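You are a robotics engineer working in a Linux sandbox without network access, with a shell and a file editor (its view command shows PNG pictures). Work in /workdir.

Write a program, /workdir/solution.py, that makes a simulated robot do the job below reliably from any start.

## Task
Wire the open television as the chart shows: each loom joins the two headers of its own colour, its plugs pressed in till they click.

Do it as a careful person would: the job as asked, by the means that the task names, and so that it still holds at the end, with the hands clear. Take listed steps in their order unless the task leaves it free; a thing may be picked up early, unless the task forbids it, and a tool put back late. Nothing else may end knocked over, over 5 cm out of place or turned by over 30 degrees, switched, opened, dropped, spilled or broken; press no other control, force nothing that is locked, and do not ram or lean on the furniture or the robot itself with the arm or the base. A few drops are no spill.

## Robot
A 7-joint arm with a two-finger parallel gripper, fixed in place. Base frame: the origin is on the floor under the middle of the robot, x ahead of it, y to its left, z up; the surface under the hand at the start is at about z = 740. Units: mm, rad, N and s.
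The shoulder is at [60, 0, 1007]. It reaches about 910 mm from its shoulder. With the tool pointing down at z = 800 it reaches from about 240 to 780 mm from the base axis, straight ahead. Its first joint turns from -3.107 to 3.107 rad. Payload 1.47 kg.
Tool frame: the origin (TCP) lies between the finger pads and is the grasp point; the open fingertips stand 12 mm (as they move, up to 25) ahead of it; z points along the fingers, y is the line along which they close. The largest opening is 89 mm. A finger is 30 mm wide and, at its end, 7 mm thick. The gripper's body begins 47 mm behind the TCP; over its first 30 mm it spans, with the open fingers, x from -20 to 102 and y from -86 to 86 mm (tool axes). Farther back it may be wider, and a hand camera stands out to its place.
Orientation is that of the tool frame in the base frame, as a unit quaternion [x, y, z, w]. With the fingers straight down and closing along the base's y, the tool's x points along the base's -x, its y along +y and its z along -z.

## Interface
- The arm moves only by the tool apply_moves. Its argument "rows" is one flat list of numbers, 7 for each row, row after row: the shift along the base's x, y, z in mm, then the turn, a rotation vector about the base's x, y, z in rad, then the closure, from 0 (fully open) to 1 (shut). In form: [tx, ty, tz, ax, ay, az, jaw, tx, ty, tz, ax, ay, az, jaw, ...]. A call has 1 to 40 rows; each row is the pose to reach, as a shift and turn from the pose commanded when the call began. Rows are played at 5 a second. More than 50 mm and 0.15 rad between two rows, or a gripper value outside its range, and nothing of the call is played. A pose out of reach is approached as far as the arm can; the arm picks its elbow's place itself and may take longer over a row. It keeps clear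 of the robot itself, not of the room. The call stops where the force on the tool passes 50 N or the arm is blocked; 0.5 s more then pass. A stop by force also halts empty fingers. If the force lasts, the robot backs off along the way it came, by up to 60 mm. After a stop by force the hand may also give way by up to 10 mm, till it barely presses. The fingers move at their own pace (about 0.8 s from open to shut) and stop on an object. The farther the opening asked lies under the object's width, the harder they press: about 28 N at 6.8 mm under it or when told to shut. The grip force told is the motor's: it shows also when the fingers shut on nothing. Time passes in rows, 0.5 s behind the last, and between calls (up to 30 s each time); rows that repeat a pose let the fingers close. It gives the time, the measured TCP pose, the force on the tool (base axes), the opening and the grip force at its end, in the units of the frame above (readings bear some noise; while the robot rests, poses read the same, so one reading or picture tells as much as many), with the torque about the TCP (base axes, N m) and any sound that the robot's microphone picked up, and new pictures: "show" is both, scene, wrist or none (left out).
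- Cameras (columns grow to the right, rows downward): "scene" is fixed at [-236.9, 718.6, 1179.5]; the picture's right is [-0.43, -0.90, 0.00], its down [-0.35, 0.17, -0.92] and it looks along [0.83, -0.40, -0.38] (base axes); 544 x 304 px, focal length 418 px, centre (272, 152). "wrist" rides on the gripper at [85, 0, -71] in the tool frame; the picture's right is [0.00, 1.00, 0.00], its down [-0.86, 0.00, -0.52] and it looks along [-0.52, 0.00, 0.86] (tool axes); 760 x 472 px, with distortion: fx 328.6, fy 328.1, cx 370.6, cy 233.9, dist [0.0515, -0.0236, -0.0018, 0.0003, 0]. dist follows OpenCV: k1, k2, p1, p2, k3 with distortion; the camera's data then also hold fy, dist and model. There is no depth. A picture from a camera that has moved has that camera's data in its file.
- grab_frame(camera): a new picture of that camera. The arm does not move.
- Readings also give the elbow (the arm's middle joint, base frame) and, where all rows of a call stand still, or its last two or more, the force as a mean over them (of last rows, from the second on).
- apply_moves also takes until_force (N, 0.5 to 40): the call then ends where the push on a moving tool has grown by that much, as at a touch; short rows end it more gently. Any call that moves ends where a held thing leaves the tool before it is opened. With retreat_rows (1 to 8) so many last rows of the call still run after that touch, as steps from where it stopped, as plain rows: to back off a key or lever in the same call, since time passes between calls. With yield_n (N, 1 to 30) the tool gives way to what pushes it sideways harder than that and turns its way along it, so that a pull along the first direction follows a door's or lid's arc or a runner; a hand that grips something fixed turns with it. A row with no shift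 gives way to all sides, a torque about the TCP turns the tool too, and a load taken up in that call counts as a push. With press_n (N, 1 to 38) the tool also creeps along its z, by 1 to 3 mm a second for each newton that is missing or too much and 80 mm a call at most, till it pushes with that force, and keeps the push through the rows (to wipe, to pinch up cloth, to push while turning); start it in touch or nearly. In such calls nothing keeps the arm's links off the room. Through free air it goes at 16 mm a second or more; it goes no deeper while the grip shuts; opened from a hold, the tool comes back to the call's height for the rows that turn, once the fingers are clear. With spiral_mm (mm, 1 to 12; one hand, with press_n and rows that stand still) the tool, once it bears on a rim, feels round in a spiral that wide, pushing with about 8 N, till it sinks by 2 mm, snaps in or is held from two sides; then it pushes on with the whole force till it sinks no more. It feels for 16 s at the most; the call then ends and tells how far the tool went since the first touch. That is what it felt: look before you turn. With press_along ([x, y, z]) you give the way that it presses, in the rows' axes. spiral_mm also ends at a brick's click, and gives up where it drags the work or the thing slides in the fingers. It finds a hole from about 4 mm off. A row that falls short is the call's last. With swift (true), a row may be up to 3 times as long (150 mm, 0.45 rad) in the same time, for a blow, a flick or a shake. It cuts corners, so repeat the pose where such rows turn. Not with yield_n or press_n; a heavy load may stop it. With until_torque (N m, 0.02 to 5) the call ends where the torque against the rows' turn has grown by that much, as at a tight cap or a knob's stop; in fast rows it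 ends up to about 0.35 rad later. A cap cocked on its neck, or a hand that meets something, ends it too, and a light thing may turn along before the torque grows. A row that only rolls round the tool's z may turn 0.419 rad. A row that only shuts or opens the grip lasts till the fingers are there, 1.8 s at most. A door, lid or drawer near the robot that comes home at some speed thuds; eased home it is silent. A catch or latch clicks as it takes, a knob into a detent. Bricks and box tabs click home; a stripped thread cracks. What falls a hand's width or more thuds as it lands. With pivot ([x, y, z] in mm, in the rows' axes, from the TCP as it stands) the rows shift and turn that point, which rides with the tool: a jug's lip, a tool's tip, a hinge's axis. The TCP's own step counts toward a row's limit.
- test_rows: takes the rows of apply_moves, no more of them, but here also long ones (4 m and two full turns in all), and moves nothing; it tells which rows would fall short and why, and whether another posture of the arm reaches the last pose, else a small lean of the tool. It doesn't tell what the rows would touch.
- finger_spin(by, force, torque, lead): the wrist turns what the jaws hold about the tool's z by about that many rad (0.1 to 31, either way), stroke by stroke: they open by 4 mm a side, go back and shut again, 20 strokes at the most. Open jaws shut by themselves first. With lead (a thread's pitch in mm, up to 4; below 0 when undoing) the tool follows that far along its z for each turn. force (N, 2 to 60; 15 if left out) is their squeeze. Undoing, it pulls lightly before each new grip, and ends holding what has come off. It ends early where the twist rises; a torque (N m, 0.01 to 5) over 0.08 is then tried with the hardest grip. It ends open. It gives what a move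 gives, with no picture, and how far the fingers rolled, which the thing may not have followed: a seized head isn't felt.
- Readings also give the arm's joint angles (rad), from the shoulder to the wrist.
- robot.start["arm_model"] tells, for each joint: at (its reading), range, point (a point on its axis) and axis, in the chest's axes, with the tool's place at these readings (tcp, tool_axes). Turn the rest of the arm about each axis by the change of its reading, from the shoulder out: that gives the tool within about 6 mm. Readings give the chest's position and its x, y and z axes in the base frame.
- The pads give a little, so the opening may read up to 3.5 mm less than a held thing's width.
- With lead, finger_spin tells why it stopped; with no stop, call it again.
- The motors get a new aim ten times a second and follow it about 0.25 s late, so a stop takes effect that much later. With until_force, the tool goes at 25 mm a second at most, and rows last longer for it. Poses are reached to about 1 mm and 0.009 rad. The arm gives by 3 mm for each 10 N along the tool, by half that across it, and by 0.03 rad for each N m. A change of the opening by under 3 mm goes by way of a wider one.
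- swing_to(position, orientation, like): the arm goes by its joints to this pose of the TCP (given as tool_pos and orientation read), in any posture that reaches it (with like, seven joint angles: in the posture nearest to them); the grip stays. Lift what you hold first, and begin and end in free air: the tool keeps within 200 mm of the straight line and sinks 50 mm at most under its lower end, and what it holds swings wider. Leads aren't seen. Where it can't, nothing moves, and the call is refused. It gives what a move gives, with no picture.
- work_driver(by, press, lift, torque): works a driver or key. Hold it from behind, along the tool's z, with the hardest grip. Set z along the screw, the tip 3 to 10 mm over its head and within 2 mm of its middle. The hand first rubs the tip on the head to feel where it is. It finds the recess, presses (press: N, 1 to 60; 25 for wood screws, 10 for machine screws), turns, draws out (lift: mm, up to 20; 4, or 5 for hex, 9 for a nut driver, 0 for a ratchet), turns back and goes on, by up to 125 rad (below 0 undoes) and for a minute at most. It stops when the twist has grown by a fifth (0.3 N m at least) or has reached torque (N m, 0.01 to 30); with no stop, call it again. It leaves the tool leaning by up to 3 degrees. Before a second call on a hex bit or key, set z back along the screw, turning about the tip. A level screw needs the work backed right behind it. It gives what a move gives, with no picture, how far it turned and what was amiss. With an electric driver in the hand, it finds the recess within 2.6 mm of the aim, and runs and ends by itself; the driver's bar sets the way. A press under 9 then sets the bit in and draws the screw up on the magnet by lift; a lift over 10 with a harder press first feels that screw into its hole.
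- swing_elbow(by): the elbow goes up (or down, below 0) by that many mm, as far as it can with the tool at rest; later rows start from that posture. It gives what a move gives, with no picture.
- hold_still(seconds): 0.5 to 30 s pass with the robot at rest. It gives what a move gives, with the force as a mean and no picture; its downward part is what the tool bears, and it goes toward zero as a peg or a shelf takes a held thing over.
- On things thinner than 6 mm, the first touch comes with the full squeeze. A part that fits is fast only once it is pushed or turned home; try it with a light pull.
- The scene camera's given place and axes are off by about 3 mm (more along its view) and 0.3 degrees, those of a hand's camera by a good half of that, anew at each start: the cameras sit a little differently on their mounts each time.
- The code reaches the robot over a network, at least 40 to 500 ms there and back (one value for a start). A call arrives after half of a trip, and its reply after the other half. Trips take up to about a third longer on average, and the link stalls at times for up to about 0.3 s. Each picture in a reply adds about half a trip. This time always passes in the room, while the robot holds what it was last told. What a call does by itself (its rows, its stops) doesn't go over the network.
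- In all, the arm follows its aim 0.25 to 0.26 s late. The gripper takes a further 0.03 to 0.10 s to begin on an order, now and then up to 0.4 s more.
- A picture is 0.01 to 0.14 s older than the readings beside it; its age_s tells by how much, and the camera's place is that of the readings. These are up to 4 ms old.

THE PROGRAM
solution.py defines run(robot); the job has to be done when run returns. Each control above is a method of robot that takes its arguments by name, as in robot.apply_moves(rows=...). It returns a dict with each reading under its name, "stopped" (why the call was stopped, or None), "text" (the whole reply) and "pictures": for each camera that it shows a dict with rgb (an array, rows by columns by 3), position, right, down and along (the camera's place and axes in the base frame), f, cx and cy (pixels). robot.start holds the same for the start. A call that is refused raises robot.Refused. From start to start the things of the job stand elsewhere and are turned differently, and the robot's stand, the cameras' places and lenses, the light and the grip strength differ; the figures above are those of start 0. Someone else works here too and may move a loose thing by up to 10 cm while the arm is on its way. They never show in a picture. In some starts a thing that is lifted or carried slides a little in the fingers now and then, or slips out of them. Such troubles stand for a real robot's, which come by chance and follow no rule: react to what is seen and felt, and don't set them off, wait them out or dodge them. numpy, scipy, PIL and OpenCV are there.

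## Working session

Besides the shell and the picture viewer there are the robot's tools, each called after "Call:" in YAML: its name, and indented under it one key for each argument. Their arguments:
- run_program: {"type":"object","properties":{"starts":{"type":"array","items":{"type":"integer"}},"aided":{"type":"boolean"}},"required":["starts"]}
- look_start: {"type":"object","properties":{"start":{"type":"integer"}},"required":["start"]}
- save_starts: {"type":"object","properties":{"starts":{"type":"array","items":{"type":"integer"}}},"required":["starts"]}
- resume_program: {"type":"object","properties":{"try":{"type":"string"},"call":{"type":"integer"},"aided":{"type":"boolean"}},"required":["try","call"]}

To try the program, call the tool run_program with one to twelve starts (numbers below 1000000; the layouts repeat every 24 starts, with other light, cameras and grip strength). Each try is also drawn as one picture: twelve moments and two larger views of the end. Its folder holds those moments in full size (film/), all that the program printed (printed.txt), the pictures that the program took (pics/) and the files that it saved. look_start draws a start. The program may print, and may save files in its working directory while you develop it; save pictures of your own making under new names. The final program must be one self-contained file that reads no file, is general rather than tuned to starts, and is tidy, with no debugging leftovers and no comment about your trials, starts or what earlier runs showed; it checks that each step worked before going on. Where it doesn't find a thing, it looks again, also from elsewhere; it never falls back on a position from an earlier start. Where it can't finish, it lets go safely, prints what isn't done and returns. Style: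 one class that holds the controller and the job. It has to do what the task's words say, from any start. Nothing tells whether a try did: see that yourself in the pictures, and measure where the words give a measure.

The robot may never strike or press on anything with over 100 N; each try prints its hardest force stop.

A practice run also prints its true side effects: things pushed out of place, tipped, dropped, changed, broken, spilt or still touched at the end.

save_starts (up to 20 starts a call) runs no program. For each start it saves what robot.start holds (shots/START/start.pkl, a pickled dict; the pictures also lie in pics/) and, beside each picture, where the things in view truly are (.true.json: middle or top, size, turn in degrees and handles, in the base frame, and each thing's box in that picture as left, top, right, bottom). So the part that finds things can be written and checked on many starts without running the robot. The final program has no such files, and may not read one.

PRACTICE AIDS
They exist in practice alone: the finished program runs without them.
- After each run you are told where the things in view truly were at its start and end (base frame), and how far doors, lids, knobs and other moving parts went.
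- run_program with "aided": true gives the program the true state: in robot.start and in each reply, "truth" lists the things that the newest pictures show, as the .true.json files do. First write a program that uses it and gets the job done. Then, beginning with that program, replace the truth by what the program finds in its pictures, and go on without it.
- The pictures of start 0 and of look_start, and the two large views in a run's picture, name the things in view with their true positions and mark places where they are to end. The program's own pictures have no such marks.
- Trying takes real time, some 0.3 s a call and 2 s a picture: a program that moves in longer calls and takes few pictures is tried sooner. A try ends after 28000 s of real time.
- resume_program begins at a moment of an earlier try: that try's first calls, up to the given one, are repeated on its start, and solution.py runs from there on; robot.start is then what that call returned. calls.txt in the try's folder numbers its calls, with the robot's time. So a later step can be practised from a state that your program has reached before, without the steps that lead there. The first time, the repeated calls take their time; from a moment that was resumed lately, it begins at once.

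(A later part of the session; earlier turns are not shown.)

View /workdir/v/a.png

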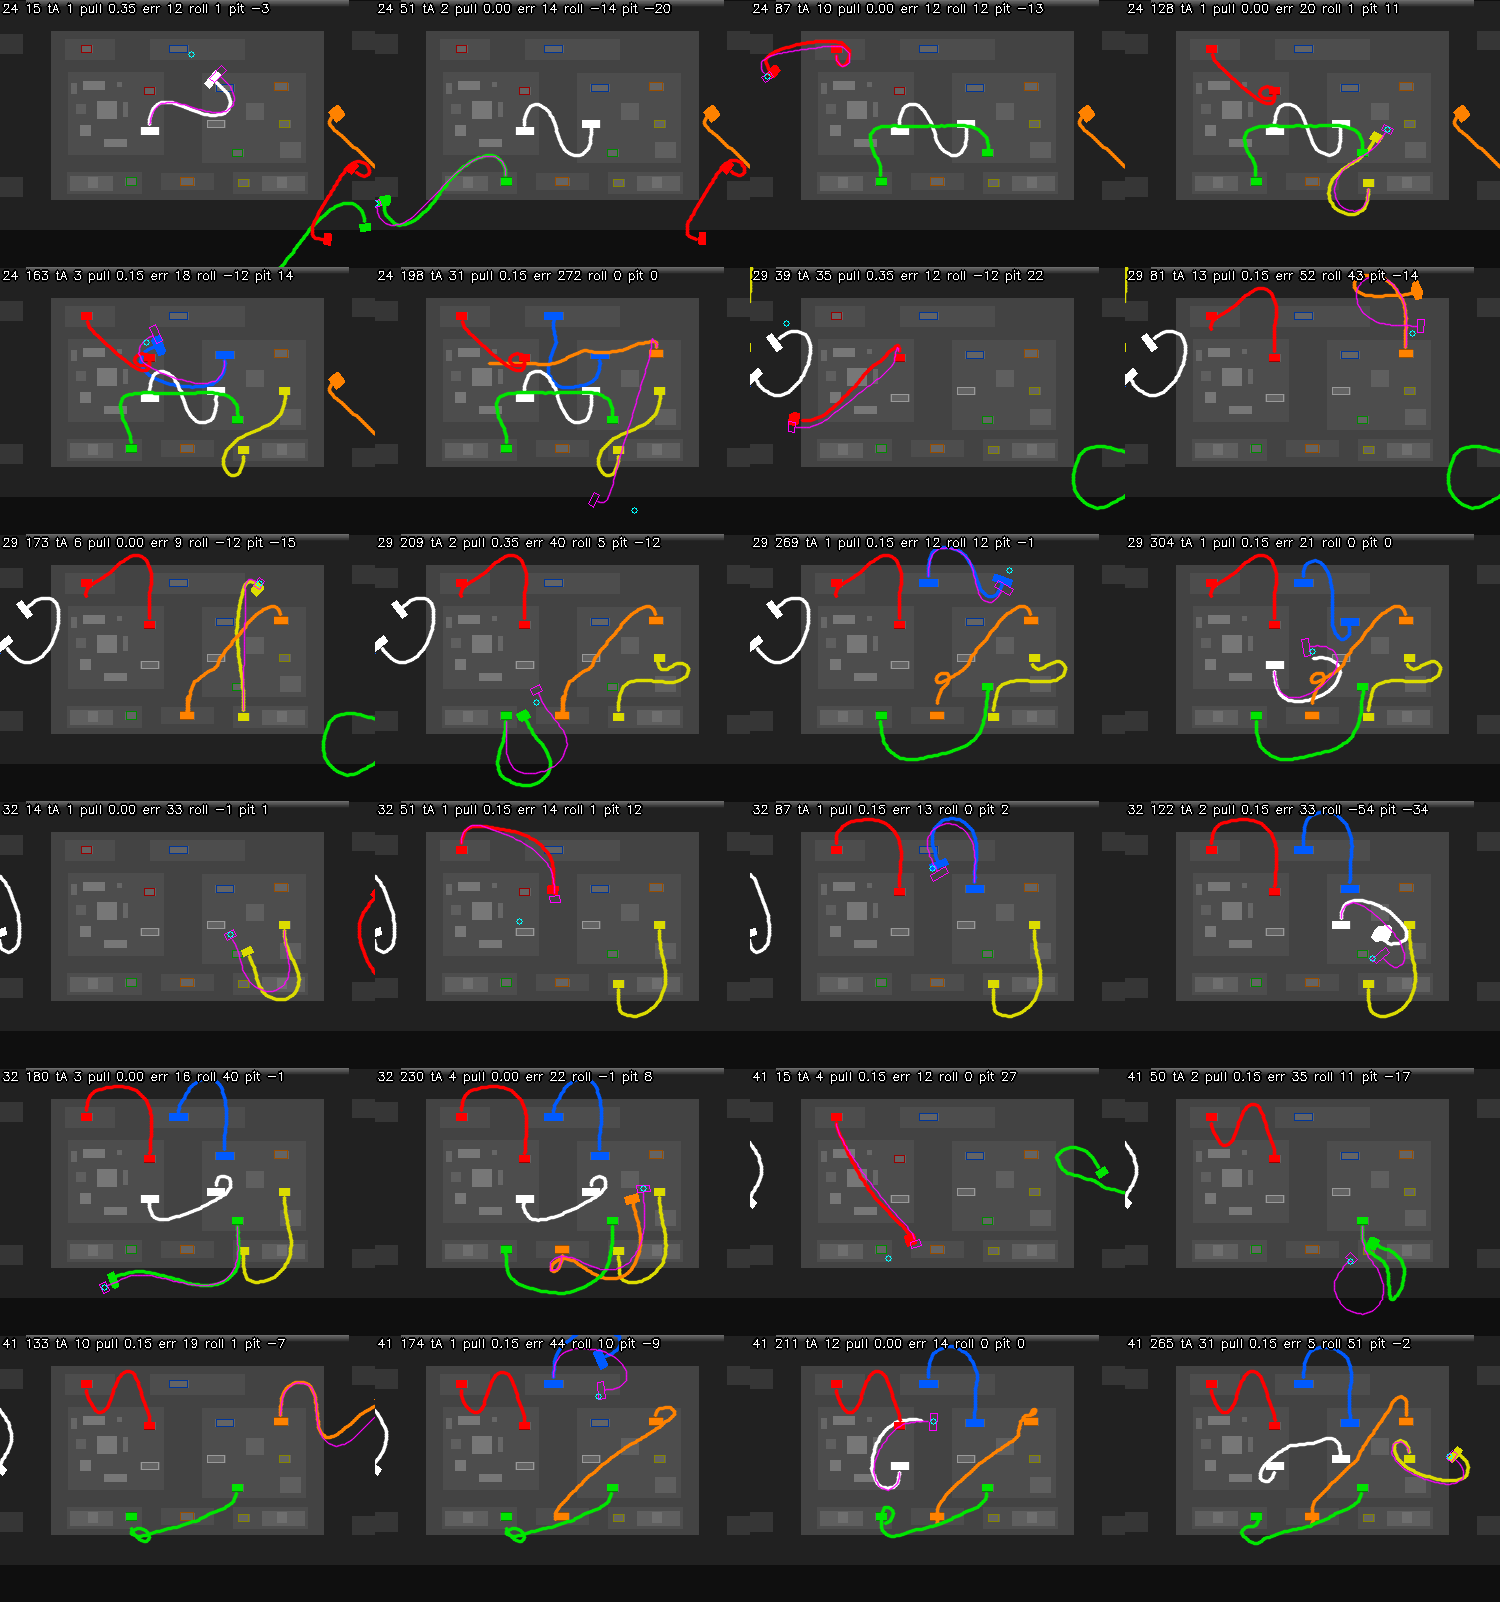

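```bash
cd /workdir && wc -l src/*.py && cat src/10_head.py src/20_geom.py src/25_hand.py src/30_pic.py src/35_colour.py
```

```text
   67 src/10_head.py
  105 src/20_geom.py
   42 src/25_hand.py
  105 src/30_pic.py
   87 src/35_colour.py
  118 src/40_plug.py
  107 src/45_lead.py
   51 src/50_grip.py
   62 src/55_rod.py
  233 src/60_ctrl.py
   84 src/65_know.py
  177 src/70_plan.py
  139 src/75_act.py
   52 src/80_job.py
    3 src/99_run.py
 1432 total
"""Wire the open television: plug each loom into the two headers of its own colour.

Lengths are in mm, angles in rad and poses are 4 x 4 matrices. Once the television is found, all is
told in the bench frame: its origin is on the table under the middle of the set, x runs along the
set's long side, y points to the chart and z up. In a plug's frame x runs along its width, the lead
leaves along y and the nose points along -z.
"""
import itertools
from types import SimpleNamespace

import cv2
import numpy as np
from scipy import ndimage
from scipy.optimize import least_squares
from scipy.spatial import cKDTree
from scipy.spatial.transform import Rotation

# The parts.
WIDTH = {"yellow": 14, "blue": 24, "white": 24, "orange": 18, "green": 14, "red": 14}
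HEADERS = {
    "yellow": ((135, -12), (78, -94)),
    "blue": ((-12, 92), (52, 38)),
    "white": ((-52, -22), (40, -12)),
    "orange": ((130, 40), (0, -92)),
    "green": ((70, -52), (-78, -92)),
    "red": ((-140, 92), (-52, 34)),
}
LENGTH = {"yellow": 202, "blue": 191, "white": 191, "orange": 272, "green": 252, "red": 202}
# For each colour: four hues in degrees between which it fades in and out, and its least saturation.
HUES = {"yellow": (35, 41, 56, 66, 0.55), "blue": (202, 212, 232, 245, 0.46), "orange": (8, 14, 24, 29, 0.6),
        "green": (105, 118, 145, 165, 0.35), "red": (-25, -10, 7, 13, 0.47)}
MAT_COLOUR, STEEL_WARMTH = np.array([0.39, 0.45, 0.51]), -0.075
LEAD_RADIUS, LEAD_STEP, LEAD_ROOT = 1.8, 4.0, np.array([0.0, 4.5, 6.0])
PLUG_WEIGHT, LEAD_WEIGHT = 2e-4, 5e-7  # of a plug and of 1 mm of lead, over the lead's bending stiffness
BODY = np.array([0.0, 0.0, 3.0])
TABLE_Z, MAT_Z, BOARD_Z, RIM_Z, SEAT_Z = 740.0, 7.0, 24.0, 33.0, 37.0
TABLE, MAT, PLATE = (-490, 490, -205, 235), (-450, 450, -160, 160), (-190, 190, -118, 118)
GREEN_BOARDS = ((20, 165, -66, 59), (-170, -100, 77, 107), (-52, 80, 77, 107), (-38, 38, -104, -80))
POWER_BOARD = (-166, -32, -55, 61)
TRANSFORMER, LABEL = (-126, -98, -6, 20), (-442, -358, -158, -136)
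FIXED_PARTS = (
    (*MAT, MAT_Z), (*PLATE, 20), (*POWER_BOARD, BOARD_Z), *((*board, BOARD_Z) for board in GREEN_BOARDS),
    (*TRANSFORMER, 40), (-146, -114, 35, 48, 40), (-116, -84, -44, -32, 40), (-150, -134, -29, -13, 40),
    (-162, -153, 30, 46, 34), (-156, -140, 1, 17, 31), (-98, -90, 39, 47, 34), (-90, -82, -3, 19, 34),
    (81, 107, -7, 18, 31), (128, 158, -59, -37, 31),
    (-168, -62, -109, -78, 24), (-163, -103, -105, -83, 31), (-139, -124, -101, -85, 37),
    (62, 168, -109, -78, 24), (103, 163, -105, -83, 31), (124, 139, -101, -85, 37),
    *((x - 22, x + 22, side * y - 14, side * y + 14, 15) for side in (1, -1)
      for x, y in ((-390, 104), (-320, 99), (-250, 99), (250, 104), (320, 129), (390, 139))),
    *((x - WIDTH[colour] / 2 - 1.5, x + WIDTH[colour] / 2 + 1.5, y - 6, y + 6, RIM_Z)
      for colour in HEADERS for x, y in HEADERS[colour]),
)
ZONES = ((-480, -190, -200, 200), (190, 480, -200, 200), (-170, 170, -130, 120))
CHART_FOOT, CHART_SLOPE, WALL_Y = 148.0, 3.0, 270.0
RELIEF_HALF = (700, 400)

# The robot.
SHOULDER = np.array([60.0, 0.0, 1007.0])
UPPER_ARM, FOREARM, WRIST_OFFSET, HAND_LENGTH = 297.7, 351.2, 76.0, 247.0
REACH = 643.0
TIP, STAND_OFF, HOVER = 25.0, 40.0, 40.0
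FULL_OPENING = 89.0
TOUCH, TUG = 3.5, 4.5
DOWN = np.diag([1.0, -1.0, -1.0])
UP = np.array([0.0, 0.0, 1.0])


# ---------------------------------------------------------------------------------------- geometry

def unit(v):
    return v / np.maximum(np.linalg.norm(v, axis=-1, keepdims=True), 1e-9)


def dot(a, b):
    return (a * b).sum(-1)


def wrap(angle):
    return (angle + np.pi) % (2 * np.pi) - np.pi


def ramp(x, zero, one):
    return np.clip((x - zero) / (one - zero), 0, 1)


def grid(*axes):
    """All combinations of the values given, one in each row."""
    return np.stack(np.meshgrid(*axes, indexing="ij"), -1).reshape(-1, len(axes)).astype(float)


def rings(radii, count):
    """The level shift of zero, then so many shifts round each circle."""
    radius, angle = grid(radii, np.arange(count) * 2 * np.pi / count).T
    return np.vstack([np.zeros(3), np.column_stack([radius * np.cos(angle), radius * np.sin(angle), 0 * angle])])


def rot(vector):
    vector = np.asarray(vector, float)
    return Rotation.from_rotvec(vector.reshape(-1, 3)).as_matrix().reshape(vector.shape + (3,))


def about(axis, angle):
    return rot(np.multiply.outer(angle, np.eye(3)["xyz".index(axis)]))


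def rotvec(matrix):
    return Rotation.from_matrix(matrix.reshape(-1, 3, 3)).as_rotvec().reshape(matrix.shape[:-1])


def pose(turn=None, place=(0, 0, 0)):
    turn = np.eye(3) if turn is None else turn
    place = np.asarray(place, float)
    out = np.zeros(np.broadcast_shapes(turn.shape[:-2], place.shape[:-1]) + (4, 4))
    out[..., :3, :3], out[..., :3, 3], out[..., 3, 3] = turn, place, 1
    return out


def inverse(frame):
    return np.linalg.inv(frame)


def carry(frame, points):
    """Points given in a frame (or in each of many), told in the frame's parent."""
    points = np.asarray(points, float)
    place = frame[..., None, :3, 3] if points.ndim > 1 else frame[..., :3, 3]
    return points @ np.swapaxes(frame[..., :3, :3], -1, -2) + place


def shifted(frame, shift):
    return pose(place=shift) @ frame


def apart(frame, other):
    return np.linalg.norm(frame[..., :3, 3] - other[..., :3, 3], axis=-1)


def lean_of(tool):
    return np.arccos(np.clip(-tool[..., 2, 2], -1, 1))


def lean_and_heading(tool):
    """A tool's turn as a lean (rotation vector) that follows a turn about the vertical."""
    lean = unit(np.cross(-UP, tool[..., :3, 2])) * lean_of(tool)[..., None]
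    level = rot(-lean) @ tool[..., :3, :3]
    return lean, np.arctan2(level[..., 1, 0], level[..., 0, 0])


def tool_turn(lean, heading):
    return rot(lean) @ about("z", heading) @ DOWN


def inside(points, box, margin=0.0):
    x, y = points[..., 0], points[..., 1]
    return (x > box[0] - margin) & (x < box[1] + margin) & (y > box[2] - margin) & (y < box[3] + margin)


def arm_posture(tool, shoulder):
    """With the elbow up: the distance from the shoulder to the wrist, and the last joint's angle."""
    along = tool[..., :3, 2]
    flange = tool[..., :3, 3] - HAND_LENGTH * along - shoulder
    forearm = flange
    for _ in range(3):
        offset = unit(forearm - dot(forearm, along)[..., None] * along)
        wrist = flange - WRIST_OFFSET * offset
        span, out = np.linalg.norm(wrist, axis=-1, keepdims=True), unit(wrist)
        run = (span ** 2 + FOREARM ** 2 - UPPER_ARM ** 2) / (2 * span)
        rise = np.sqrt(np.maximum(FOREARM ** 2 - run ** 2, 0))
        forearm = run * out - rise * unit(UP - out[..., 2:] * out)
    across = tool[..., :3, 0]
    return span[..., 0], np.arctan2(dot(np.cross(offset, across), along), dot(offset, across))


def finger_sections(opening):
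    """One finger as boxes in the tool frame: half width in x, then the spans in y and in z."""
    tip = np.interp(opening, (24, 40, 60, FULL_OPENING), (TIP, 24.0, 20.7, 12.3))
    pad = opening / 2
    return ((15, pad, pad + 7, tip - 21, tip), (15, pad, pad + 13, tip - 43, tip - 21),
            (19, pad, pad + 18, tip - 60, tip - 43), (19, pad, pad + 36, tip - 75, tip - 60))


def hand_points(opening):
    """Points on the underside of the fingers, the gripper's body and the camera (tool frame)."""
    parts = []
    for index, (half, inner, outer, _, front) in enumerate(finger_sections(opening)):
        across = np.linspace(-half, half, 3 if index else 11)
        parts += [grid(across, (-outer, outer) if index else (-outer, -inner, inner, outer), (front,))]
    parts += [grid((-20, 20), (-opening / 2 - 45, opening / 2 + 45), (-47,)),
              grid((-42, 42), (-70, 70), (-80, -150)), grid((-60, 60), (-60, 60), (-250,)),
              grid((65, 102), (-25, 25), (-52,)), grid((116,), (-25, 25), (-80, -105))]
    return np.vstack(parts)


def fixed_relief():
    """The heights of the fixed things over the table, in cells of 1 mm."""
    cells = level_patch((0, 0, 0), *RELIEF_HALF, 1)
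    relief = np.zeros(cells.shape[:2], np.float32)
    for *box, height in FIXED_PARTS:
        relief = np.maximum(relief, height * inside(cells, box))
    x, y = cells[..., 0], cells[..., 1]
    chart = np.where(abs(x) < 225, np.clip((y - CHART_FOOT) * CHART_SLOPE, 0, 330), 0)
    return np.maximum(relief, np.where(y > WALL_Y, 1000, chart)).astype(np.float32)


def height_at(relief, points):
    cell = np.clip(np.rint(points[..., :2]).astype(int) + RELIEF_HALF, 0, 2 * np.array(RELIEF_HALF))
    return relief[cell[..., 1], cell[..., 0]]


def clearance(relief, tools, points):
    """For each tool pose, how high the lowest of the given tool points stands over the relief."""
    placed = carry(tools, points)
    return (placed[..., 2] - height_at(relief, placed)).min(-1)


# ---------------------------------------------------------------------------------------- pictures

def make_view(picture, frame):
    """A picture freed of its lens's distortion, with its camera's pose told in the given frame."""
    lens = np.array([[picture["f"], 0, picture["cx"]],
                     [0, picture.get("fy", picture["f"]), picture["cy"]], [0, 0, 1]], float)
    rgb = np.asarray(picture["rgb"], np.float32)
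    maps = cv2.initUndistortRectifyMap(lens, np.array(picture.get("dist", np.zeros(5)), float), None,
                                       lens, rgb.shape[1::-1], cv2.CV_32FC1)
    rgb = cv2.remap(rgb, *maps, cv2.INTER_CUBIC, borderMode=cv2.BORDER_REPLICATE)
    seen = cv2.remap(np.ones(rgb.shape[:2], np.float32), *maps, cv2.INTER_NEAREST)
    axes = np.array([picture["right"], picture["down"], picture["along"]], float).T
    given = pose(Rotation.from_matrix(axes).as_matrix(), picture["position"])
    return SimpleNamespace(rgb=np.clip(cv2.GaussianBlur(rgb, (0, 0), 0.5), 0, 255), seen=seen,
                           lens=lens, camera=inverse(frame) @ given)


def project(view, points):
    local = (points - view.camera[:3, 3]) @ (view.camera[:3, :3] @ view.lens.T)
    return local[..., :2] / np.maximum(local[..., 2:], 1e-3)


def sample(image, pixels):
    """An image's values at any array of pixel places; zero outside it."""
    flat = np.clip(pixels, -9, 9999).reshape(-1, 2).astype(np.float32)
    block = np.zeros((-(-len(flat) // 1024) * 1024, 2), np.float32)
    block[:len(flat)] = flat
    values = cv2.remap(image, block.reshape(-1, 1024, 2), None, cv2.INTER_LINEAR)
    return values.reshape((-1,) + image.shape[2:])[:len(flat)].reshape(pixels.shape[:-1] + image.shape[2:])


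def showing(views, place):
    """Those of the views in which a place and its near surroundings lie."""
    near = place + grid(*[(-7, 7)] * 3)
    return [view for view in views if sample(view.seen, project(view, near)).mean() > 0.8]


def level_patch(centre, half_x, half_y, step):
    """A level grid of points round a centre; rows follow y and columns x."""
    nx, ny = round(half_x / step), round(half_y / step)
    x, y = np.meshgrid(np.arange(-nx, nx + 1) * step, np.arange(-ny, ny + 1) * step)
    return np.stack([x, y, 0 * x], -1) + np.asarray(centre, float)


def hsv(rgb):
    return cv2.split(cv2.cvtColor(rgb.astype(np.float32) / 255, cv2.COLOR_RGB2HSV))


def find_set(views, centre, span, step, headings):
    """The television's pose that best explains the green and orange boards in view, and how well."""
    floor = level_patch((*centre, BOARD_Z), span + 240, span + 240, step)
    found, weight = 0, 0
    for view in views:
        hue, sat, val = hsv(view.rgb)
        green = ramp(abs(hue - 112), 45, 30) * ramp(sat, 0.2, 0.4) * ramp(val, 0.08, 0.15)
        orange = ramp(abs(hue - 30), 16, 10) * ramp(sat, 0.55, 0.72) * ramp(val, 0.15, 0.25)
        pixels = project(view, floor)
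        seen = sample(view.seen, pixels)[..., None]
        found = found + sample(np.dstack([green, orange]), pixels) * seen
        weight = weight + seen
    found = (found / np.maximum(weight, 1)).astype(np.float32)
    window = level_patch((0, 0, 0), 240, 240, step)
    best = (-1.0, None)
    for heading in headings:
        local = window @ about("z", heading)
        body = inside(local, (-200, 200, -130, 130))
        parts = sum(inside(local, box) for box in GREEN_BOARDS), inside(local, POWER_BOARD)
        model = np.dstack([part / part.sum() - (body > part) / (body > part).sum() for part in parts])
        score = cv2.matchTemplate(found, (model * (0.7, 0.3)).astype(np.float32), cv2.TM_CCORR)
        row, column = np.array(np.unravel_index(score.argmax(), score.shape)) + len(window) // 2
        if score.max() > best[0]:
            best = score.max(), pose(about("z", heading), (*floor[row, column, :2], 0))
    return best


def rim_match(view, colour, place, span, step):
    """How well a header's rim fits the view for each shift of its place; None if it is out of sight."""
    half_x, half_y = WIDTH[colour] / 2 + 3, 7.5
    model = level_patch((0, 0, 0), half_x, half_y, step)
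    extra = round(span / step) * step
    pixels = project(view, level_patch((*place, RIM_Z), *(model[-1, -1, :2] + extra), step))
    if sample(view.seen, project(view, model + (*place, RIM_Z))).min() < 0.9:
        return None
    patch = np.log(sample(view.rgb, pixels) + 15)
    x, y = abs(model[..., 0]) - WIDTH[colour] / 2, abs(model[..., 1])
    inner, outer = np.maximum(x + 1.8, y - 2.8), np.maximum(x - 1.05, y - 5.55)
    score = 0
    for depth, sign in ((inner, 1), (outer, -1)):
        step_up = sign * depth * np.exp(-(depth / max(0.6, 1.5 * step)) ** 2)
        ends = x + 4.6 > y
        for side in (ends & (model[..., 0] > 0), ends & (model[..., 0] < 0),
                     ~ends & (model[..., 1] > 0), ~ends & (model[..., 1] < 0)):
            high, low = np.maximum(step_up, 0) * side, np.maximum(-step_up, 0) * side
            kernel = (high / high.sum() - low / low.sum()).astype(np.float32)
            jump = np.array([cv2.matchTemplate(layer, kernel, cv2.TM_CCORR) for layer in cv2.split(patch)])
            size = jump.mean(0) if sign > 0 else np.sqrt((jump ** 2).mean(0))
            score = score + size / (abs(size) + 0.2) / 8
    return score


def peak(score, step):
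    """The shift (x, y) at which a square map of scores is highest."""
    return (np.array(np.unravel_index(score.argmax(), score.shape))[::-1] - len(score) // 2) * step


def mat_colour(views):
    """The colour that the mat has in the views."""
    places = np.vstack([grid(np.arange(-200, 201, 10), (-145, 145), (MAT_Z,)),
                        grid((-260, -230, 230, 260), np.arange(-70, 71, 10), (MAT_Z,))])
    pixels = [project(view, places) for view in views]
    return np.median(np.vstack([sample(view.rgb, at)[sample(view.seen, at) > 0.9]
                                for view, at in zip(views, pixels)]), 0)


def develop(view, balance):
    """Add to a view the strength and direction of its edges, and each pixel's likeness to each loom."""
    rgb = view.rgb - np.maximum(view.rgb - 205, 0) - 50 * np.log(1 - np.maximum(view.rgb - 205, 0) / 52)
    rgb *= balance
    places = grid(np.arange(-440, 441, 8), np.arange(-150, 151, 8), (MAT_Z,))
    boards = inside(places, GREEN_BOARDS[0], -5) | inside(places, POWER_BOARD, -5)
    places[boards, 2] = BOARD_Z
    pixels = project(view, places[boards | ~inside(places, PLATE, 15)])
    levels = sample(rgb[..., 1], pixels)[sample(view.seen, pixels) > 0.9]
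    rgb *= MAT_COLOUR[1] / max(np.percentile(levels if len(levels) > 30 else rgb[..., 1], 60), 1e-3)
    logs = np.log(rgb + 0.08)
    dx, dy = cv2.Scharr(logs, -1, 1, 0) / 32, cv2.Scharr(logs, -1, 0, 1) / 32
    size = np.sqrt((dx * dx + dy * dy).mean(2)) + 1e-6
    ridge = cv2.dilate(size, np.ones((3, 3)))
    view.edges = (np.dstack([(dx * dx - dy * dy).mean(2), 2 * (dx * dy).mean(2), size * size])
                  * (view.seen / (ridge * (ridge + 0.05)))[..., None])
    view.likeness = {colour: (255 * np.array(likeness(view, rgb, colour))).astype(np.uint8) for colour in WIDTH}
    view.clues = {}


def covered(view, boxes):
    """A mask of the pixels that show any of the upright boxes (spans in x, y and z)."""
    mask = np.zeros(view.seen.shape, np.float32)
    for box in boxes:
        points = grid(np.linspace(*box[:2], 25), np.linspace(*box[2:4], 13), box[4:])
        points = points[dot(points - view.camera[:3, 3], view.camera[:3, 2]) > 10]
        if len(points) > 2:
            cv2.fillConvexPoly(mask, cv2.convexHull(np.rint(project(view, points)).astype(np.int32)), 1)
    return mask


def likeness(view, rgb, colour):
    """For each pixel from 0 to 1: whether it may be of the colour, and whether it surely is a loom's."""
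    hue, sat, val = hsv(rgb * 255)
    half = WIDTH[colour] / 2 + 1.7
    twins = [(x - half, x + half, y - 6.2, y + 6.2, BOARD_Z, RIM_Z) for x, y in HEADERS[colour]]
    doubt = covered(view, twins + [(*TRANSFORMER, BOARD_Z, 40)] * (colour == "yellow"))
    if colour == "white":
        red, green, blue = cv2.split(rgb / (val[..., None] + 1e-3))
        may = (ramp(red - blue, -0.16, -0.08) * ramp(red - blue, 0.36, 0.24)
               * ramp(abs(green - (red + blue) / 2), 0.2, 0.1) * ramp(val, 0.25, 0.4))
        steel = covered(view, [(-184, 184, -112, 112, 20)]) - covered(
            view, [(*board, BOARD_Z) for board in (POWER_BOARD, *GREEN_BOARDS)])
        warmth = cv2.GaussianBlur(red - blue, (0, 0), 1)
        warmth -= np.median(np.r_[warmth[steel * may * view.seen > 0.5], np.full(3000, STEEL_WARMTH)])
        room = (1 - covered(view, [(*MAT, MAT_Z)])) * ramp(cv2.blur(may, (91, 91)), 0.2, 0.4)
        doubt += np.maximum(steel, 0) * ramp(warmth, 0.05, 0.02) + room + covered(view, [(*LABEL, MAT_Z)])
    else:
        first, low, high, last, least = HUES[colour]
        hue = (hue - first + 60) % 360 + first - 60
        may = ramp(hue, first, low) * ramp(hue, last, high) * ramp(sat, least - 0.1, least + 0.05)
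        may *= ramp(val, 0.08, 0.16)
        if colour == "green":
            doubt += covered(view, [(*board, 20, BOARD_Z) for board in GREEN_BOARDS]) * ramp(val, 0.65, 0.45)
    return may, may * ramp(doubt, 1, 0)


def clues(view, colour, blur):
    """Layers that speak for a loom's part: the pixels' colour, then the edges that border on it."""
    if colour not in view.clues:
        may, sure = view.likeness[colour] / np.float32(255)
        hidden = np.max([view.likeness[other][1] for other in WIDTH if other != colour], 0) / np.float32(255)
        view.clues = {colour: np.dstack([
            view.seen * (1.1 * sure - 0.1 - 0.9 * (1 - may) * (1 - 0.8 * hidden)),
            view.edges * cv2.dilate(cv2.blur(may, (3, 3)), np.ones((5, 5)))[..., None]])}
    if blur not in view.clues:
        view.clues = {colour: view.clues[colour], blur: cv2.GaussianBlur(view.clues[colour], (0, 0), blur)}
        view.clues[blur][..., 1:] *= np.hypot(1, 1.2 * blur)
    return view.clues[blur]


def edge_support(values, run):
    """How strongly sampled clues show an edge that runs in the given direction of the picture."""
    x, y = run[..., 0], run[..., 1]
    aligned = (values[..., 1] * (y * y - x * x) - 2 * values[..., 2] * x * y) / (x * x + y * y + 1e-6)
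    return np.maximum(1.4 * aligned - 0.4 * values[..., 3], 0)
```

```bash
cd /workdir && cat src/40_plug.py src/45_lead.py src/50_grip.py src/55_rod.py
```

```text
# ------------------------------------------------------------------------------------------- plugs

def box_samples(count):
    """For the three near faces and nine edges of a box seen from its positive corner: points on them."""
    along, inner = (np.arange(count) + 0.5) / count * 1.8 - 0.9, np.linspace(-0.68, 0.68, count - 1)
    faces = [np.roll(grid((1,), inner, inner), axis, 1) for axis in range(3)]
    edges = [np.roll(grid(along, (b,), (c,)), axis, 1) for axis in range(3) for b, c in ((1, -1), (-1, 1), (1, 1))]
    return np.vstack(faces).astype(np.float32), np.vstack(edges).astype(np.float32)


def plug_boxes(colour):
    """The middle and the half sizes of a plug's body, its nose and the first bit of its lead."""
    half = WIDTH[colour] / 2
    return np.array([[(0, 0, 3), (half, 4.5, 7)], [(0, 0, -7), (half - 2, 2.6, 3)], [(0, 10, 6), (1.5, 3, 1.5)]],
                    np.float32)


def plug_corners(colour):
    return np.vstack([middle + half * grid(*[(-1, 1)] * 3) for middle, half in plug_boxes(colour)[:2]])


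def plug_support(view, colour, poses, blur):
    """How well a plug at each of the poses explains the colours and the edges in a view."""
    turn = np.swapaxes(poses[:, :3, :3], 1, 2).astype(np.float32)
    offset = (poses[:, :3, 3] - view.camera[:3, 3]).astype(np.float32)
    to_pixels = (view.camera[:3, :3] @ view.lens.T).astype(np.float32)
    axes, origin = turn @ to_pixels, offset @ to_pixels
    sight = -unit(dot(turn, offset[:, None]))
    sight = np.where(sight < 0, sight - 1e-4, sight + 1e-4)[:, None]
    runs = axes[..., :2] - axes[..., 2:] * (origin[:, :2] / origin[:, 2:])[:, None]
    scale = view.lens[0, 0] / max(np.median(origin[:, 2]), 60)
    layers = clues(view, colour, max(round(2 * blur * scale), 1) / 2)
    boxes = plug_boxes(colour)
    score = 0
    for index, (middle, half) in enumerate(boxes):
        faces, edges = BOX_SAMPLES[index > 0]
        points = middle + np.vstack([faces, edges]) * (half - 0.15) * np.sign(sight)
        pixels = points @ axes + origin[:, None]
        values = sample(layers, pixels[..., :2] / np.maximum(pixels[..., 2:], 1))
        if index:
            near, reach = (boxes[0, 0] - points) / sight, boxes[0, 1] / abs(sight)
            enter, leave = near - reach, near + reach
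            values *= (np.maximum(np.maximum(enter[..., 0], enter[..., 1]), enter[..., 2]) - 0.5
                       > np.minimum(np.minimum(leave[..., 0], leave[..., 1]), leave[..., 2]))[..., None]
        colours = values[:, :len(faces), 0].reshape(len(poses), 3, -1).mean(2)
        lines = edge_support(values[:, len(faces):].reshape(len(poses), 3, -1, 4), runs[:, :, None]).mean(2)
        score += dot(colours, 4 * half.prod() / half * abs(sight[:, 0]))
        score += dot(lines, 24 * half * np.sqrt(abs(1 - sight[:, 0] ** 2)))
    return score / (20 * WIDTH[colour] + 130)


def plug_score(views, colour, poses, blur, relief):
    corners = carry(poses, plug_corners(colour))
    sunk = np.maximum((height_at(relief, corners) - corners[..., 2]).max(1) - 1, 0)
    support = sum(plug_support(view, colour, poses, blur) for view in views) / len(views)
    return support - 0.03 * sunk + 0.015 * (poses[:, 2, 2] - 1)


def climb(poses, score, random, spreads, brood=40):
    """Improve each pose by rounds of random steps, as wide in mm as the spreads say."""
    for spread in spreads:
        steps = random.normal(0, spread, (len(poses), brood, 6)) * random.uniform(0.3, 1.2, (len(poses), brood, 1))
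        steps[:, 0] = 0
        trials = poses[:, None] @ pose(rot(steps[..., 3:] / 7), steps[..., :3])
        scores = score(trials.reshape(-1, 4, 4)).reshape(len(poses), brood)
        best = np.take_along_axis(steps, np.argsort(-scores)[:, :5, None], 1)
        step = (0.4, 0.25, 0.15, 0.1, 0.1) @ best
        poses = poses @ pose(rot(step[:, 3:] / 7), step[:, :3])
    scores = score(poses)
    order = np.argsort(-scores)
    return poses[order], scores[order]


def fit_plug(views, colour, seeds, relief, random):
    """The plug that best explains the views, sought from the given poses."""
    views = showing(views, seeds[:, :3, 3].mean(0))
    if len(views) < 2:
        return SimpleNamespace(pose=seeds[0], score=0.0)

    def at(blur):
        return lambda poses: plug_score(views, colour, poses, blur, relief)

    poses, _ = climb(climb(seeds, at(1.5), random, ())[0][:16], at(1.5), random, (1.8, 1.5, 1.2, 0.9), 24)
    body = pose(place=plug_boxes(colour)[0, 0])
    flips = body @ pose(Rotation.create_group("O").as_matrix()) @ inverse(body)
    poses, _ = climb(poses[:6], at(0.8), random, (0.9, 0.7, 0.5))
    others = climb(poses[0] @ flips, at(0.8), random, ())[0][:8]
    poses, _ = climb(np.concatenate([poses[1:3], others]), at(0.8), random, (0.7, 0.5, 0.4), 30)
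    poses, scores = climb(poses[:3], at(0.4), random, (0.4, 0.3, 0.25, 0.2, 0.15))
    return SimpleNamespace(pose=poses[0], score=scores[0])


def any_turn(place, random, count=1200):
    """Poses round a place: turned every way, and half of them nearly upright."""
    turns = Rotation.from_quat(random.normal(size=(count, 4))).as_matrix()
    turns[::2] = rot(random.normal(0, 0.2, (count // 2, 3))) @ about("z", random.uniform(0, 2 * np.pi, count // 2))
    return pose(turns, place + random.normal(0, 1.2, (count, 3))) @ pose(place=(0, 0, -2))


def blobs(views, colour, box, relief, count):
    """The places in a box (spans in x and y) where all views show a lump of the colour."""
    ground = level_patch((np.mean(box[:2]), np.mean(box[2:]), 0), np.ptp(box[:2]) / 2, np.ptp(box[2:]) / 2, 3)
    cells = (ground + np.arange(4, 66, 3)[:, None, None, None] * UP).astype(np.float32)
    total, weight = 0, 0.5
    for view in views:
        scale = view.lens[0, 0] / max(dot(ground.mean((0, 1)) + 25 * UP - view.camera[:3, 3], view.camera[:3, 2]), 100)
        pixels = project(view, cells)
        seen = sample(view.seen, pixels)
        total = total + seen * np.log(0.55 + 0.45 * sample(clues(view, colour, round(3 * scale))[..., 0], pixels))
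        weight = weight + seen
    score = np.exp((total - 0.5) / weight) * (cells[..., 2] > height_at(relief, cells) + 3) * (weight > 2.4)
    tops = (score == ndimage.maximum_filter(score, (9, 7, 7))) & (score > 0.4)
    return cells[tops][np.argsort(-score[tops])[:count]]


BOX_SAMPLES = box_samples(4), box_samples(3)


# ------------------------------------------------------------------------------------------- leads

def lead_support(views, colour, points, runs):
    """How well a lead through each point, running the given way, explains the views: -1 to 1."""
    total, weight = 0, 0
    for view in views:
        sight = points - view.camera[:3, 3]
        scale = view.lens[0, 0] / max(dot(sight[0], view.camera[:3, 2]), 60)
        layers = clues(view, colour, max(round(0.7 * scale), 1))
        side = LEAD_RADIUS * unit(np.cross(runs, sight))
        pixels = project(view, np.stack([points, points + side, points - side, points + runs]))
        values = sample(layers, pixels[:3])
        flanks = edge_support(values[1:], pixels[3] - pixels[0])
        seen = sample(view.seen, pixels[0])
        total = total + np.maximum(0.6 * values[0, :, 0] + 0.6 * flanks.min(0) + 0.3 * flanks.mean(0), -0.4)
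        weight = weight + seen
    return total / np.maximum(weight, 2)


def trace_lead(views, colour, relief, plug, other=None):
    """Follow the lead from a plug, to the other if that is known: its points and the support for each."""
    curves = np.vstack([rings((0.13,), 6), rings((0.28, 0.5), 8)[1:]])[:, :2]
    kinks = np.vstack([curves, rings((0.8, 1.3), 10)[1:, :2]])
    points, runs, scores = carry(plug, LEAD_ROOT)[None], plug[None, :3, 1], np.zeros(1)
    body, half = plug_boxes(colour)[0]
    history = []
    for left in np.arange(LENGTH[colour] - LEAD_STEP, -LEAD_STEP / 2, -LEAD_STEP):
        at_root = not 18 < left < LENGTH[colour] - 22
        bends = kinks if at_root else curves
        effort = np.minimum(1.1 * dot(bends, bends), (0.3 if at_root else 1) * np.linalg.norm(bends, axis=1))
        side = unit(np.cross(runs, (0.01, 0.02, 1)))
        runs = unit(runs[:, None] + bends @ np.stack([side, np.cross(side, runs)], 1)).reshape(-1, 3)
        parents = np.repeat(np.arange(len(points)), len(bends))
        points = points[parents] + LEAD_STEP * runs
        support = lead_support(views, colour, points - LEAD_STEP / 2 * runs, runs)
        sunk = np.maximum(height_at(relief, points) - points[:, 2], 0) * inside(points, MAT)
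        scores = (scores[:, None] - effort).ravel() + support - 0.2 * sunk - 0.1 * runs[:, 2] ** 2
        for end in (plug, other)[:1 + (other is not None)]:
            scores -= 0.8 * (abs(carry(inverse(end), points) - body) < half).all(1)
        if other is not None:
            stub = min(left, 4)
            way = np.linalg.norm(points - carry(other, LEAD_ROOT + (0, stub, 0)), axis=1)
            scores -= 0.15 * np.maximum(way + stub - left - 2, 0)
        order = np.argsort(-scores)[:1500]
        cells = np.rint(np.column_stack([points[order] / 1.5, runs[order] * 3])) @ (307.0 ** np.arange(6))
        kept = order[np.sort(np.unique(cells, return_index=True)[1])[:150]]
        points, runs, scores = points[kept], runs[kept], scores[kept]
        history.append((points, support[kept], parents[kept]))
    path, index = [], 0
    for points, support, parents in history[::-1]:
        path.append((*points[index], support[index]))
        index = parents[index]
    path = np.array(path[::-1])
    return path[:, :3], path[:, 3]


def plugs_at_end(lead, random, count=4000):
    """Poses that a plug may have at the end of a traced lead."""
    index = random.integers(len(lead) - 5, len(lead), count)
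    back = unit(unit(lead[index - 2] - lead[index]) + random.normal(0, 1, (count, 3)) * random.choice((0.2, 0.6), (count, 1)))
    up = UP + random.normal(0, 1, (count, 3)) * random.choice((0.25, 5), (count, 1))
    across = unit(np.cross(back, up))
    roots = lead[index] - back * random.uniform(0, 8, (count, 1))
    return pose(np.stack([across, back, np.cross(across, back)], -1), roots) @ pose(place=-LEAD_ROOT)


def find_loom(views, colour, box, seated, relief, random):
    """A loom's loose plugs and its lead, given the plugs that are seated; `sure` if all fits together."""
    found = []

    def consider(seeds):
        plug = fit_plug(views, colour, seeds, relief, random)
        if plug.score > 0.3 and all(apart(plug.pose, seat) > 11 for seat in seated):
            ranked = sorted(found + [plug], key=lambda one: -one.score)
            found[:] = [one for rank, one in enumerate(ranked)
                        if all(apart(one.pose, better.pose) > 11 for better in ranked[:rank])]

    def joined(plugs):
        ends = seated + [plug.pose for plug in plugs]
        lead, support = trace_lead(views, colour, relief, *ends)
        least = min([plug.score for plug in plugs] + [1])
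        worst = ndimage.uniform_filter1d(support, 12).min()
        run = unit(lead[-1] - lead[-3])
        guess = pose(about("z", np.arctan2(run[0], -run[1])), lead[-1] + 4 * run)
        return SimpleNamespace(plugs=ends[len(seated):], ends=(ends + [guess])[:2], lead=lead, support=support,
                               score=least + 0.5 * support.mean() + 0.3 * worst,
                               sure=len(ends) == 2 and least > 0.42 and support.mean() > 0.4 and worst > 0)

    loose = 2 - len(seated)
    if not loose:
        return joined([])
    for place in blobs(views, colour, box, relief, 4):
        if all(np.linalg.norm(place - seat[:3, 3]) > 14 for seat in seated) and sum(
                plug.score > 0.75 for plug in found) < loose:
            consider(any_turn(place, random))
    if not seated and not found:
        return None
    best = joined(found[:loose])
    if best.sure and best.score > 1.2:
        return best
    first = found[:loose - 1]
    half = joined(first)
    consider(plugs_at_end(half.lead, random))
    whole = [joined(first + [plug]) for plug in found[:3] if all(apart(plug.pose, one.pose) > 11 for one in first)]
    return max([loom for loom in whole if loom.sure] or [half], key=lambda loom: loom.score)


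# ------------------------------------------------------------------------------------------- holds

def seat_pose(colour, header, way):
    """The pose of a plug that is home in a header, its lead toward the chart (way 0) or away (way 1)."""
    return pose(about("z", np.pi * way), (*HEADERS[colour][header], SEAT_Z))


def heading_of(plug):
    """The turn about the vertical that a plug would have if it were stood up the shortest way."""
    return np.arctan2(plug[..., 1, 0] - plug[..., 0, 1], plug[..., 0, 0] + plug[..., 1, 1])


def plug_points(colour, plug):
    return carry(plug, grid(np.linspace(-0.5, 0.5, 7) * WIDTH[colour], (-4.5, 0, 4.5), (-8, -4, 3, 10)))


def width_grips():
    """Ways to hold a plug by its narrow sides: the tool's pose in the plug's frame, and a cost for each."""
    side, pitch, shift, depth = grid((1, -1), np.radians(np.arange(-45, 46, 7.5)), np.arange(-9, 10, 3),
                                     (1, 3, 5.5)).T
    grips = (pose(about("x", pitch) @ about("z", side * np.pi / 2) @ DOWN, BODY)
             @ pose(place=np.column_stack([-shift, 0 * shift, depth - TIP])))
    face = carry(inverse(grips), BODY + grid((0,), np.linspace(-4, 4, 5), np.linspace(-6.5, 6.5, 14)))
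    held = ((abs(face[..., 0]) < 13) & (face[..., 2] < TIP)).mean(1)
    cost = 10 * np.maximum(0.7 - held, 0) + (shift / 9) ** 2 + 0.1 * abs(depth - 3)
    return grips, cost


def lead_picks(point, run):
    """Tool poses that pinch a lead at a point, and a cost for each."""
    across = unit(np.cross(run, UP))
    side, roll, pitch, depth = grid((0, np.pi), np.arange(-0.75, 0.8, 0.25), (-0.6, -0.3, 0, 0.3, 0.6), (1, 3, 5)).T
    turns = np.column_stack([run, across, np.cross(run, across)]) @ about("x", roll) @ about("y", pitch)
    picks = pose(turns @ about("z", side), point) @ pose(place=np.outer(depth - TIP, UP))
    return picks, 2 * ramp(depth, 4, 1) + abs(pitch)


def plug_gap(colour, place, points):
    """How far, seen from above, the points lie from a plug that stands square at a place."""
    return np.linalg.norm(np.maximum(abs(points[..., :2] - place) - (WIDTH[colour] / 2, 4.5), 0), axis=-1)


def finger_gap(tools, inner, opening, points):
    """For each tool pose, how far the points stay off the fingers as these come down and close in."""
    points = points[np.linalg.norm(points - carry(tools, (0, 0, TIP)).mean(0), axis=1) < 65]
    if not len(points):
        return np.full(len(tools), 50.0)
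    local = (points - tools[:, None, :3, 3]).astype(np.float32) @ tools[:, :3, :3].astype(np.float32)
    x, y, z = abs(local[..., 0]), abs(local[..., 1]), local[..., 2]
    return np.min([np.maximum(np.maximum(x - half, z - front), np.maximum(inner / 2 - y, y - outer)).min(1)
                   for half, _, outer, _, front in finger_sections(opening)[:3]], 0)


# ------------------------------------------------------------------------------- how a lead bends

def rest_shape(loom, plug):
    """A loom as a flat chain of links from one of its plugs to the other, in the first one's frame."""
    first, last = loom.ends
    joints = np.vstack([carry(first, [LEAD_ROOT * UP, LEAD_ROOT]), loom.lead[2:-2:3],
                        carry(last, [LEAD_ROOT, LEAD_ROOT * UP])])
    frame = plug[:3, :3] if plug[2, 2] < -0.5 else about("z", heading_of(plug))
    links = np.diff(joints[::1 if plug is first else -1], axis=0) @ frame
    links[0] = (0, LEAD_ROOT[1], 0)
    return unit(links * (1, 1, 0)) * np.linalg.norm(links, axis=1, keepdims=True)


def bend(links, pulls=None, ways=None):
    """Shapes of a loom held at its first plug: in each the lead's points, the far plug and the strain.

    The far plug is either pulled (by forces told in its own weight) or led along ways of poses.
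    """
    count, lengths = len(links), np.linalg.norm(links, axis=1)
    supple = np.r_[0, lengths[1:-1], 0]
    give = (supple[1:] + supple[:-1]) / 2
    differ = np.diff(np.eye(count), axis=0)
    free = slice(1, None if ways is None else -1)
    ease = np.zeros((count, count))
    ease[free, free] = np.linalg.inv((differ.T / give @ differ + 0.007 * np.eye(count))[free, free])
    far_plug = about("z", np.arctan2(links[-1, 1], links[-1, 0]) + np.pi / 2)
    turns = np.tile(np.eye(3), (len(pulls if ways is None else ways), count, 1, 1))
    for index in range(30 if ways is None else ways.shape[1]):
        if ways is not None:
            turns[:, -1] = ways[:, index, :3, :3] @ far_plug.T
        bent = dot(turns, links[:, None])
        kinks = rotvec(turns[:, 1:] @ np.swapaxes(turns[:, :-1], -1, -2))
        torques = -differ.T / give @ kinks
        if ways is None:
            forces = pulls[:, None] * (PLUG_WEIGHT + LEAD_WEIGHT * np.cumsum(supple[::-1])[::-1, None] * UP)
        else:
            miss = ways[:, index, :3, 3] - (bent + np.cross(ease @ torques, bent)).sum(1)
            spread = np.swapaxes(bent, 1, 2) @ ease @ bent
            yielding = (np.einsum("nii", spread)[:, None, None] + 100) * np.eye(3) - spread
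            forces = np.swapaxes(np.linalg.solve(yielding, miss[..., None]), 1, 2)
        steps = ease @ (torques + np.cross(bent, forces))
        turns = rot(steps / np.maximum(abs(steps).max((1, 2), keepdims=True) / 0.3, 1)) @ turns
    joints = np.cumsum(dot(turns, links[:, None]), 1)
    marks = np.interp(np.arange(LEAD_STEP, supple.sum() + 1, LEAD_STEP), np.cumsum(supple[:-1]), np.arange(count - 1))
    leads = np.maximum(1 - abs(marks[:, None] - np.arange(count)), 0) @ joints
    return leads, pose(turns[:, -1] @ far_plug, joints[:, -1]), dot(kinks, kinks) @ (1 / give)


def hanging_arc(links, pull=(0, 0, 0)):
    """Where the held plug is, seen from the far one, as that goes from lying under a pull to hanging."""
    borne = np.linspace(0, 1, 13)[:, None] ** 2
    return -bend(links, pulls=(1 - borne) * pull - borne * UP)[1][:, :3, 3]


def swing(anchor, start, goal, shares):
    """Places on a raised way from start to goal that goes round the seated plug rather than over it."""
    first, last = (complex(*(place - anchor)[:2]) for place in (start, goal))
    way = 0.9 * first * (last / (0.9 * first)) ** shares
    return np.column_stack([anchor[0] + way.real, np.minimum(anchor[1] + way.imag, max(start[1], 115)),
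                            SEAT_Z + HOVER + 20 * np.sin(np.pi * shares)])
```

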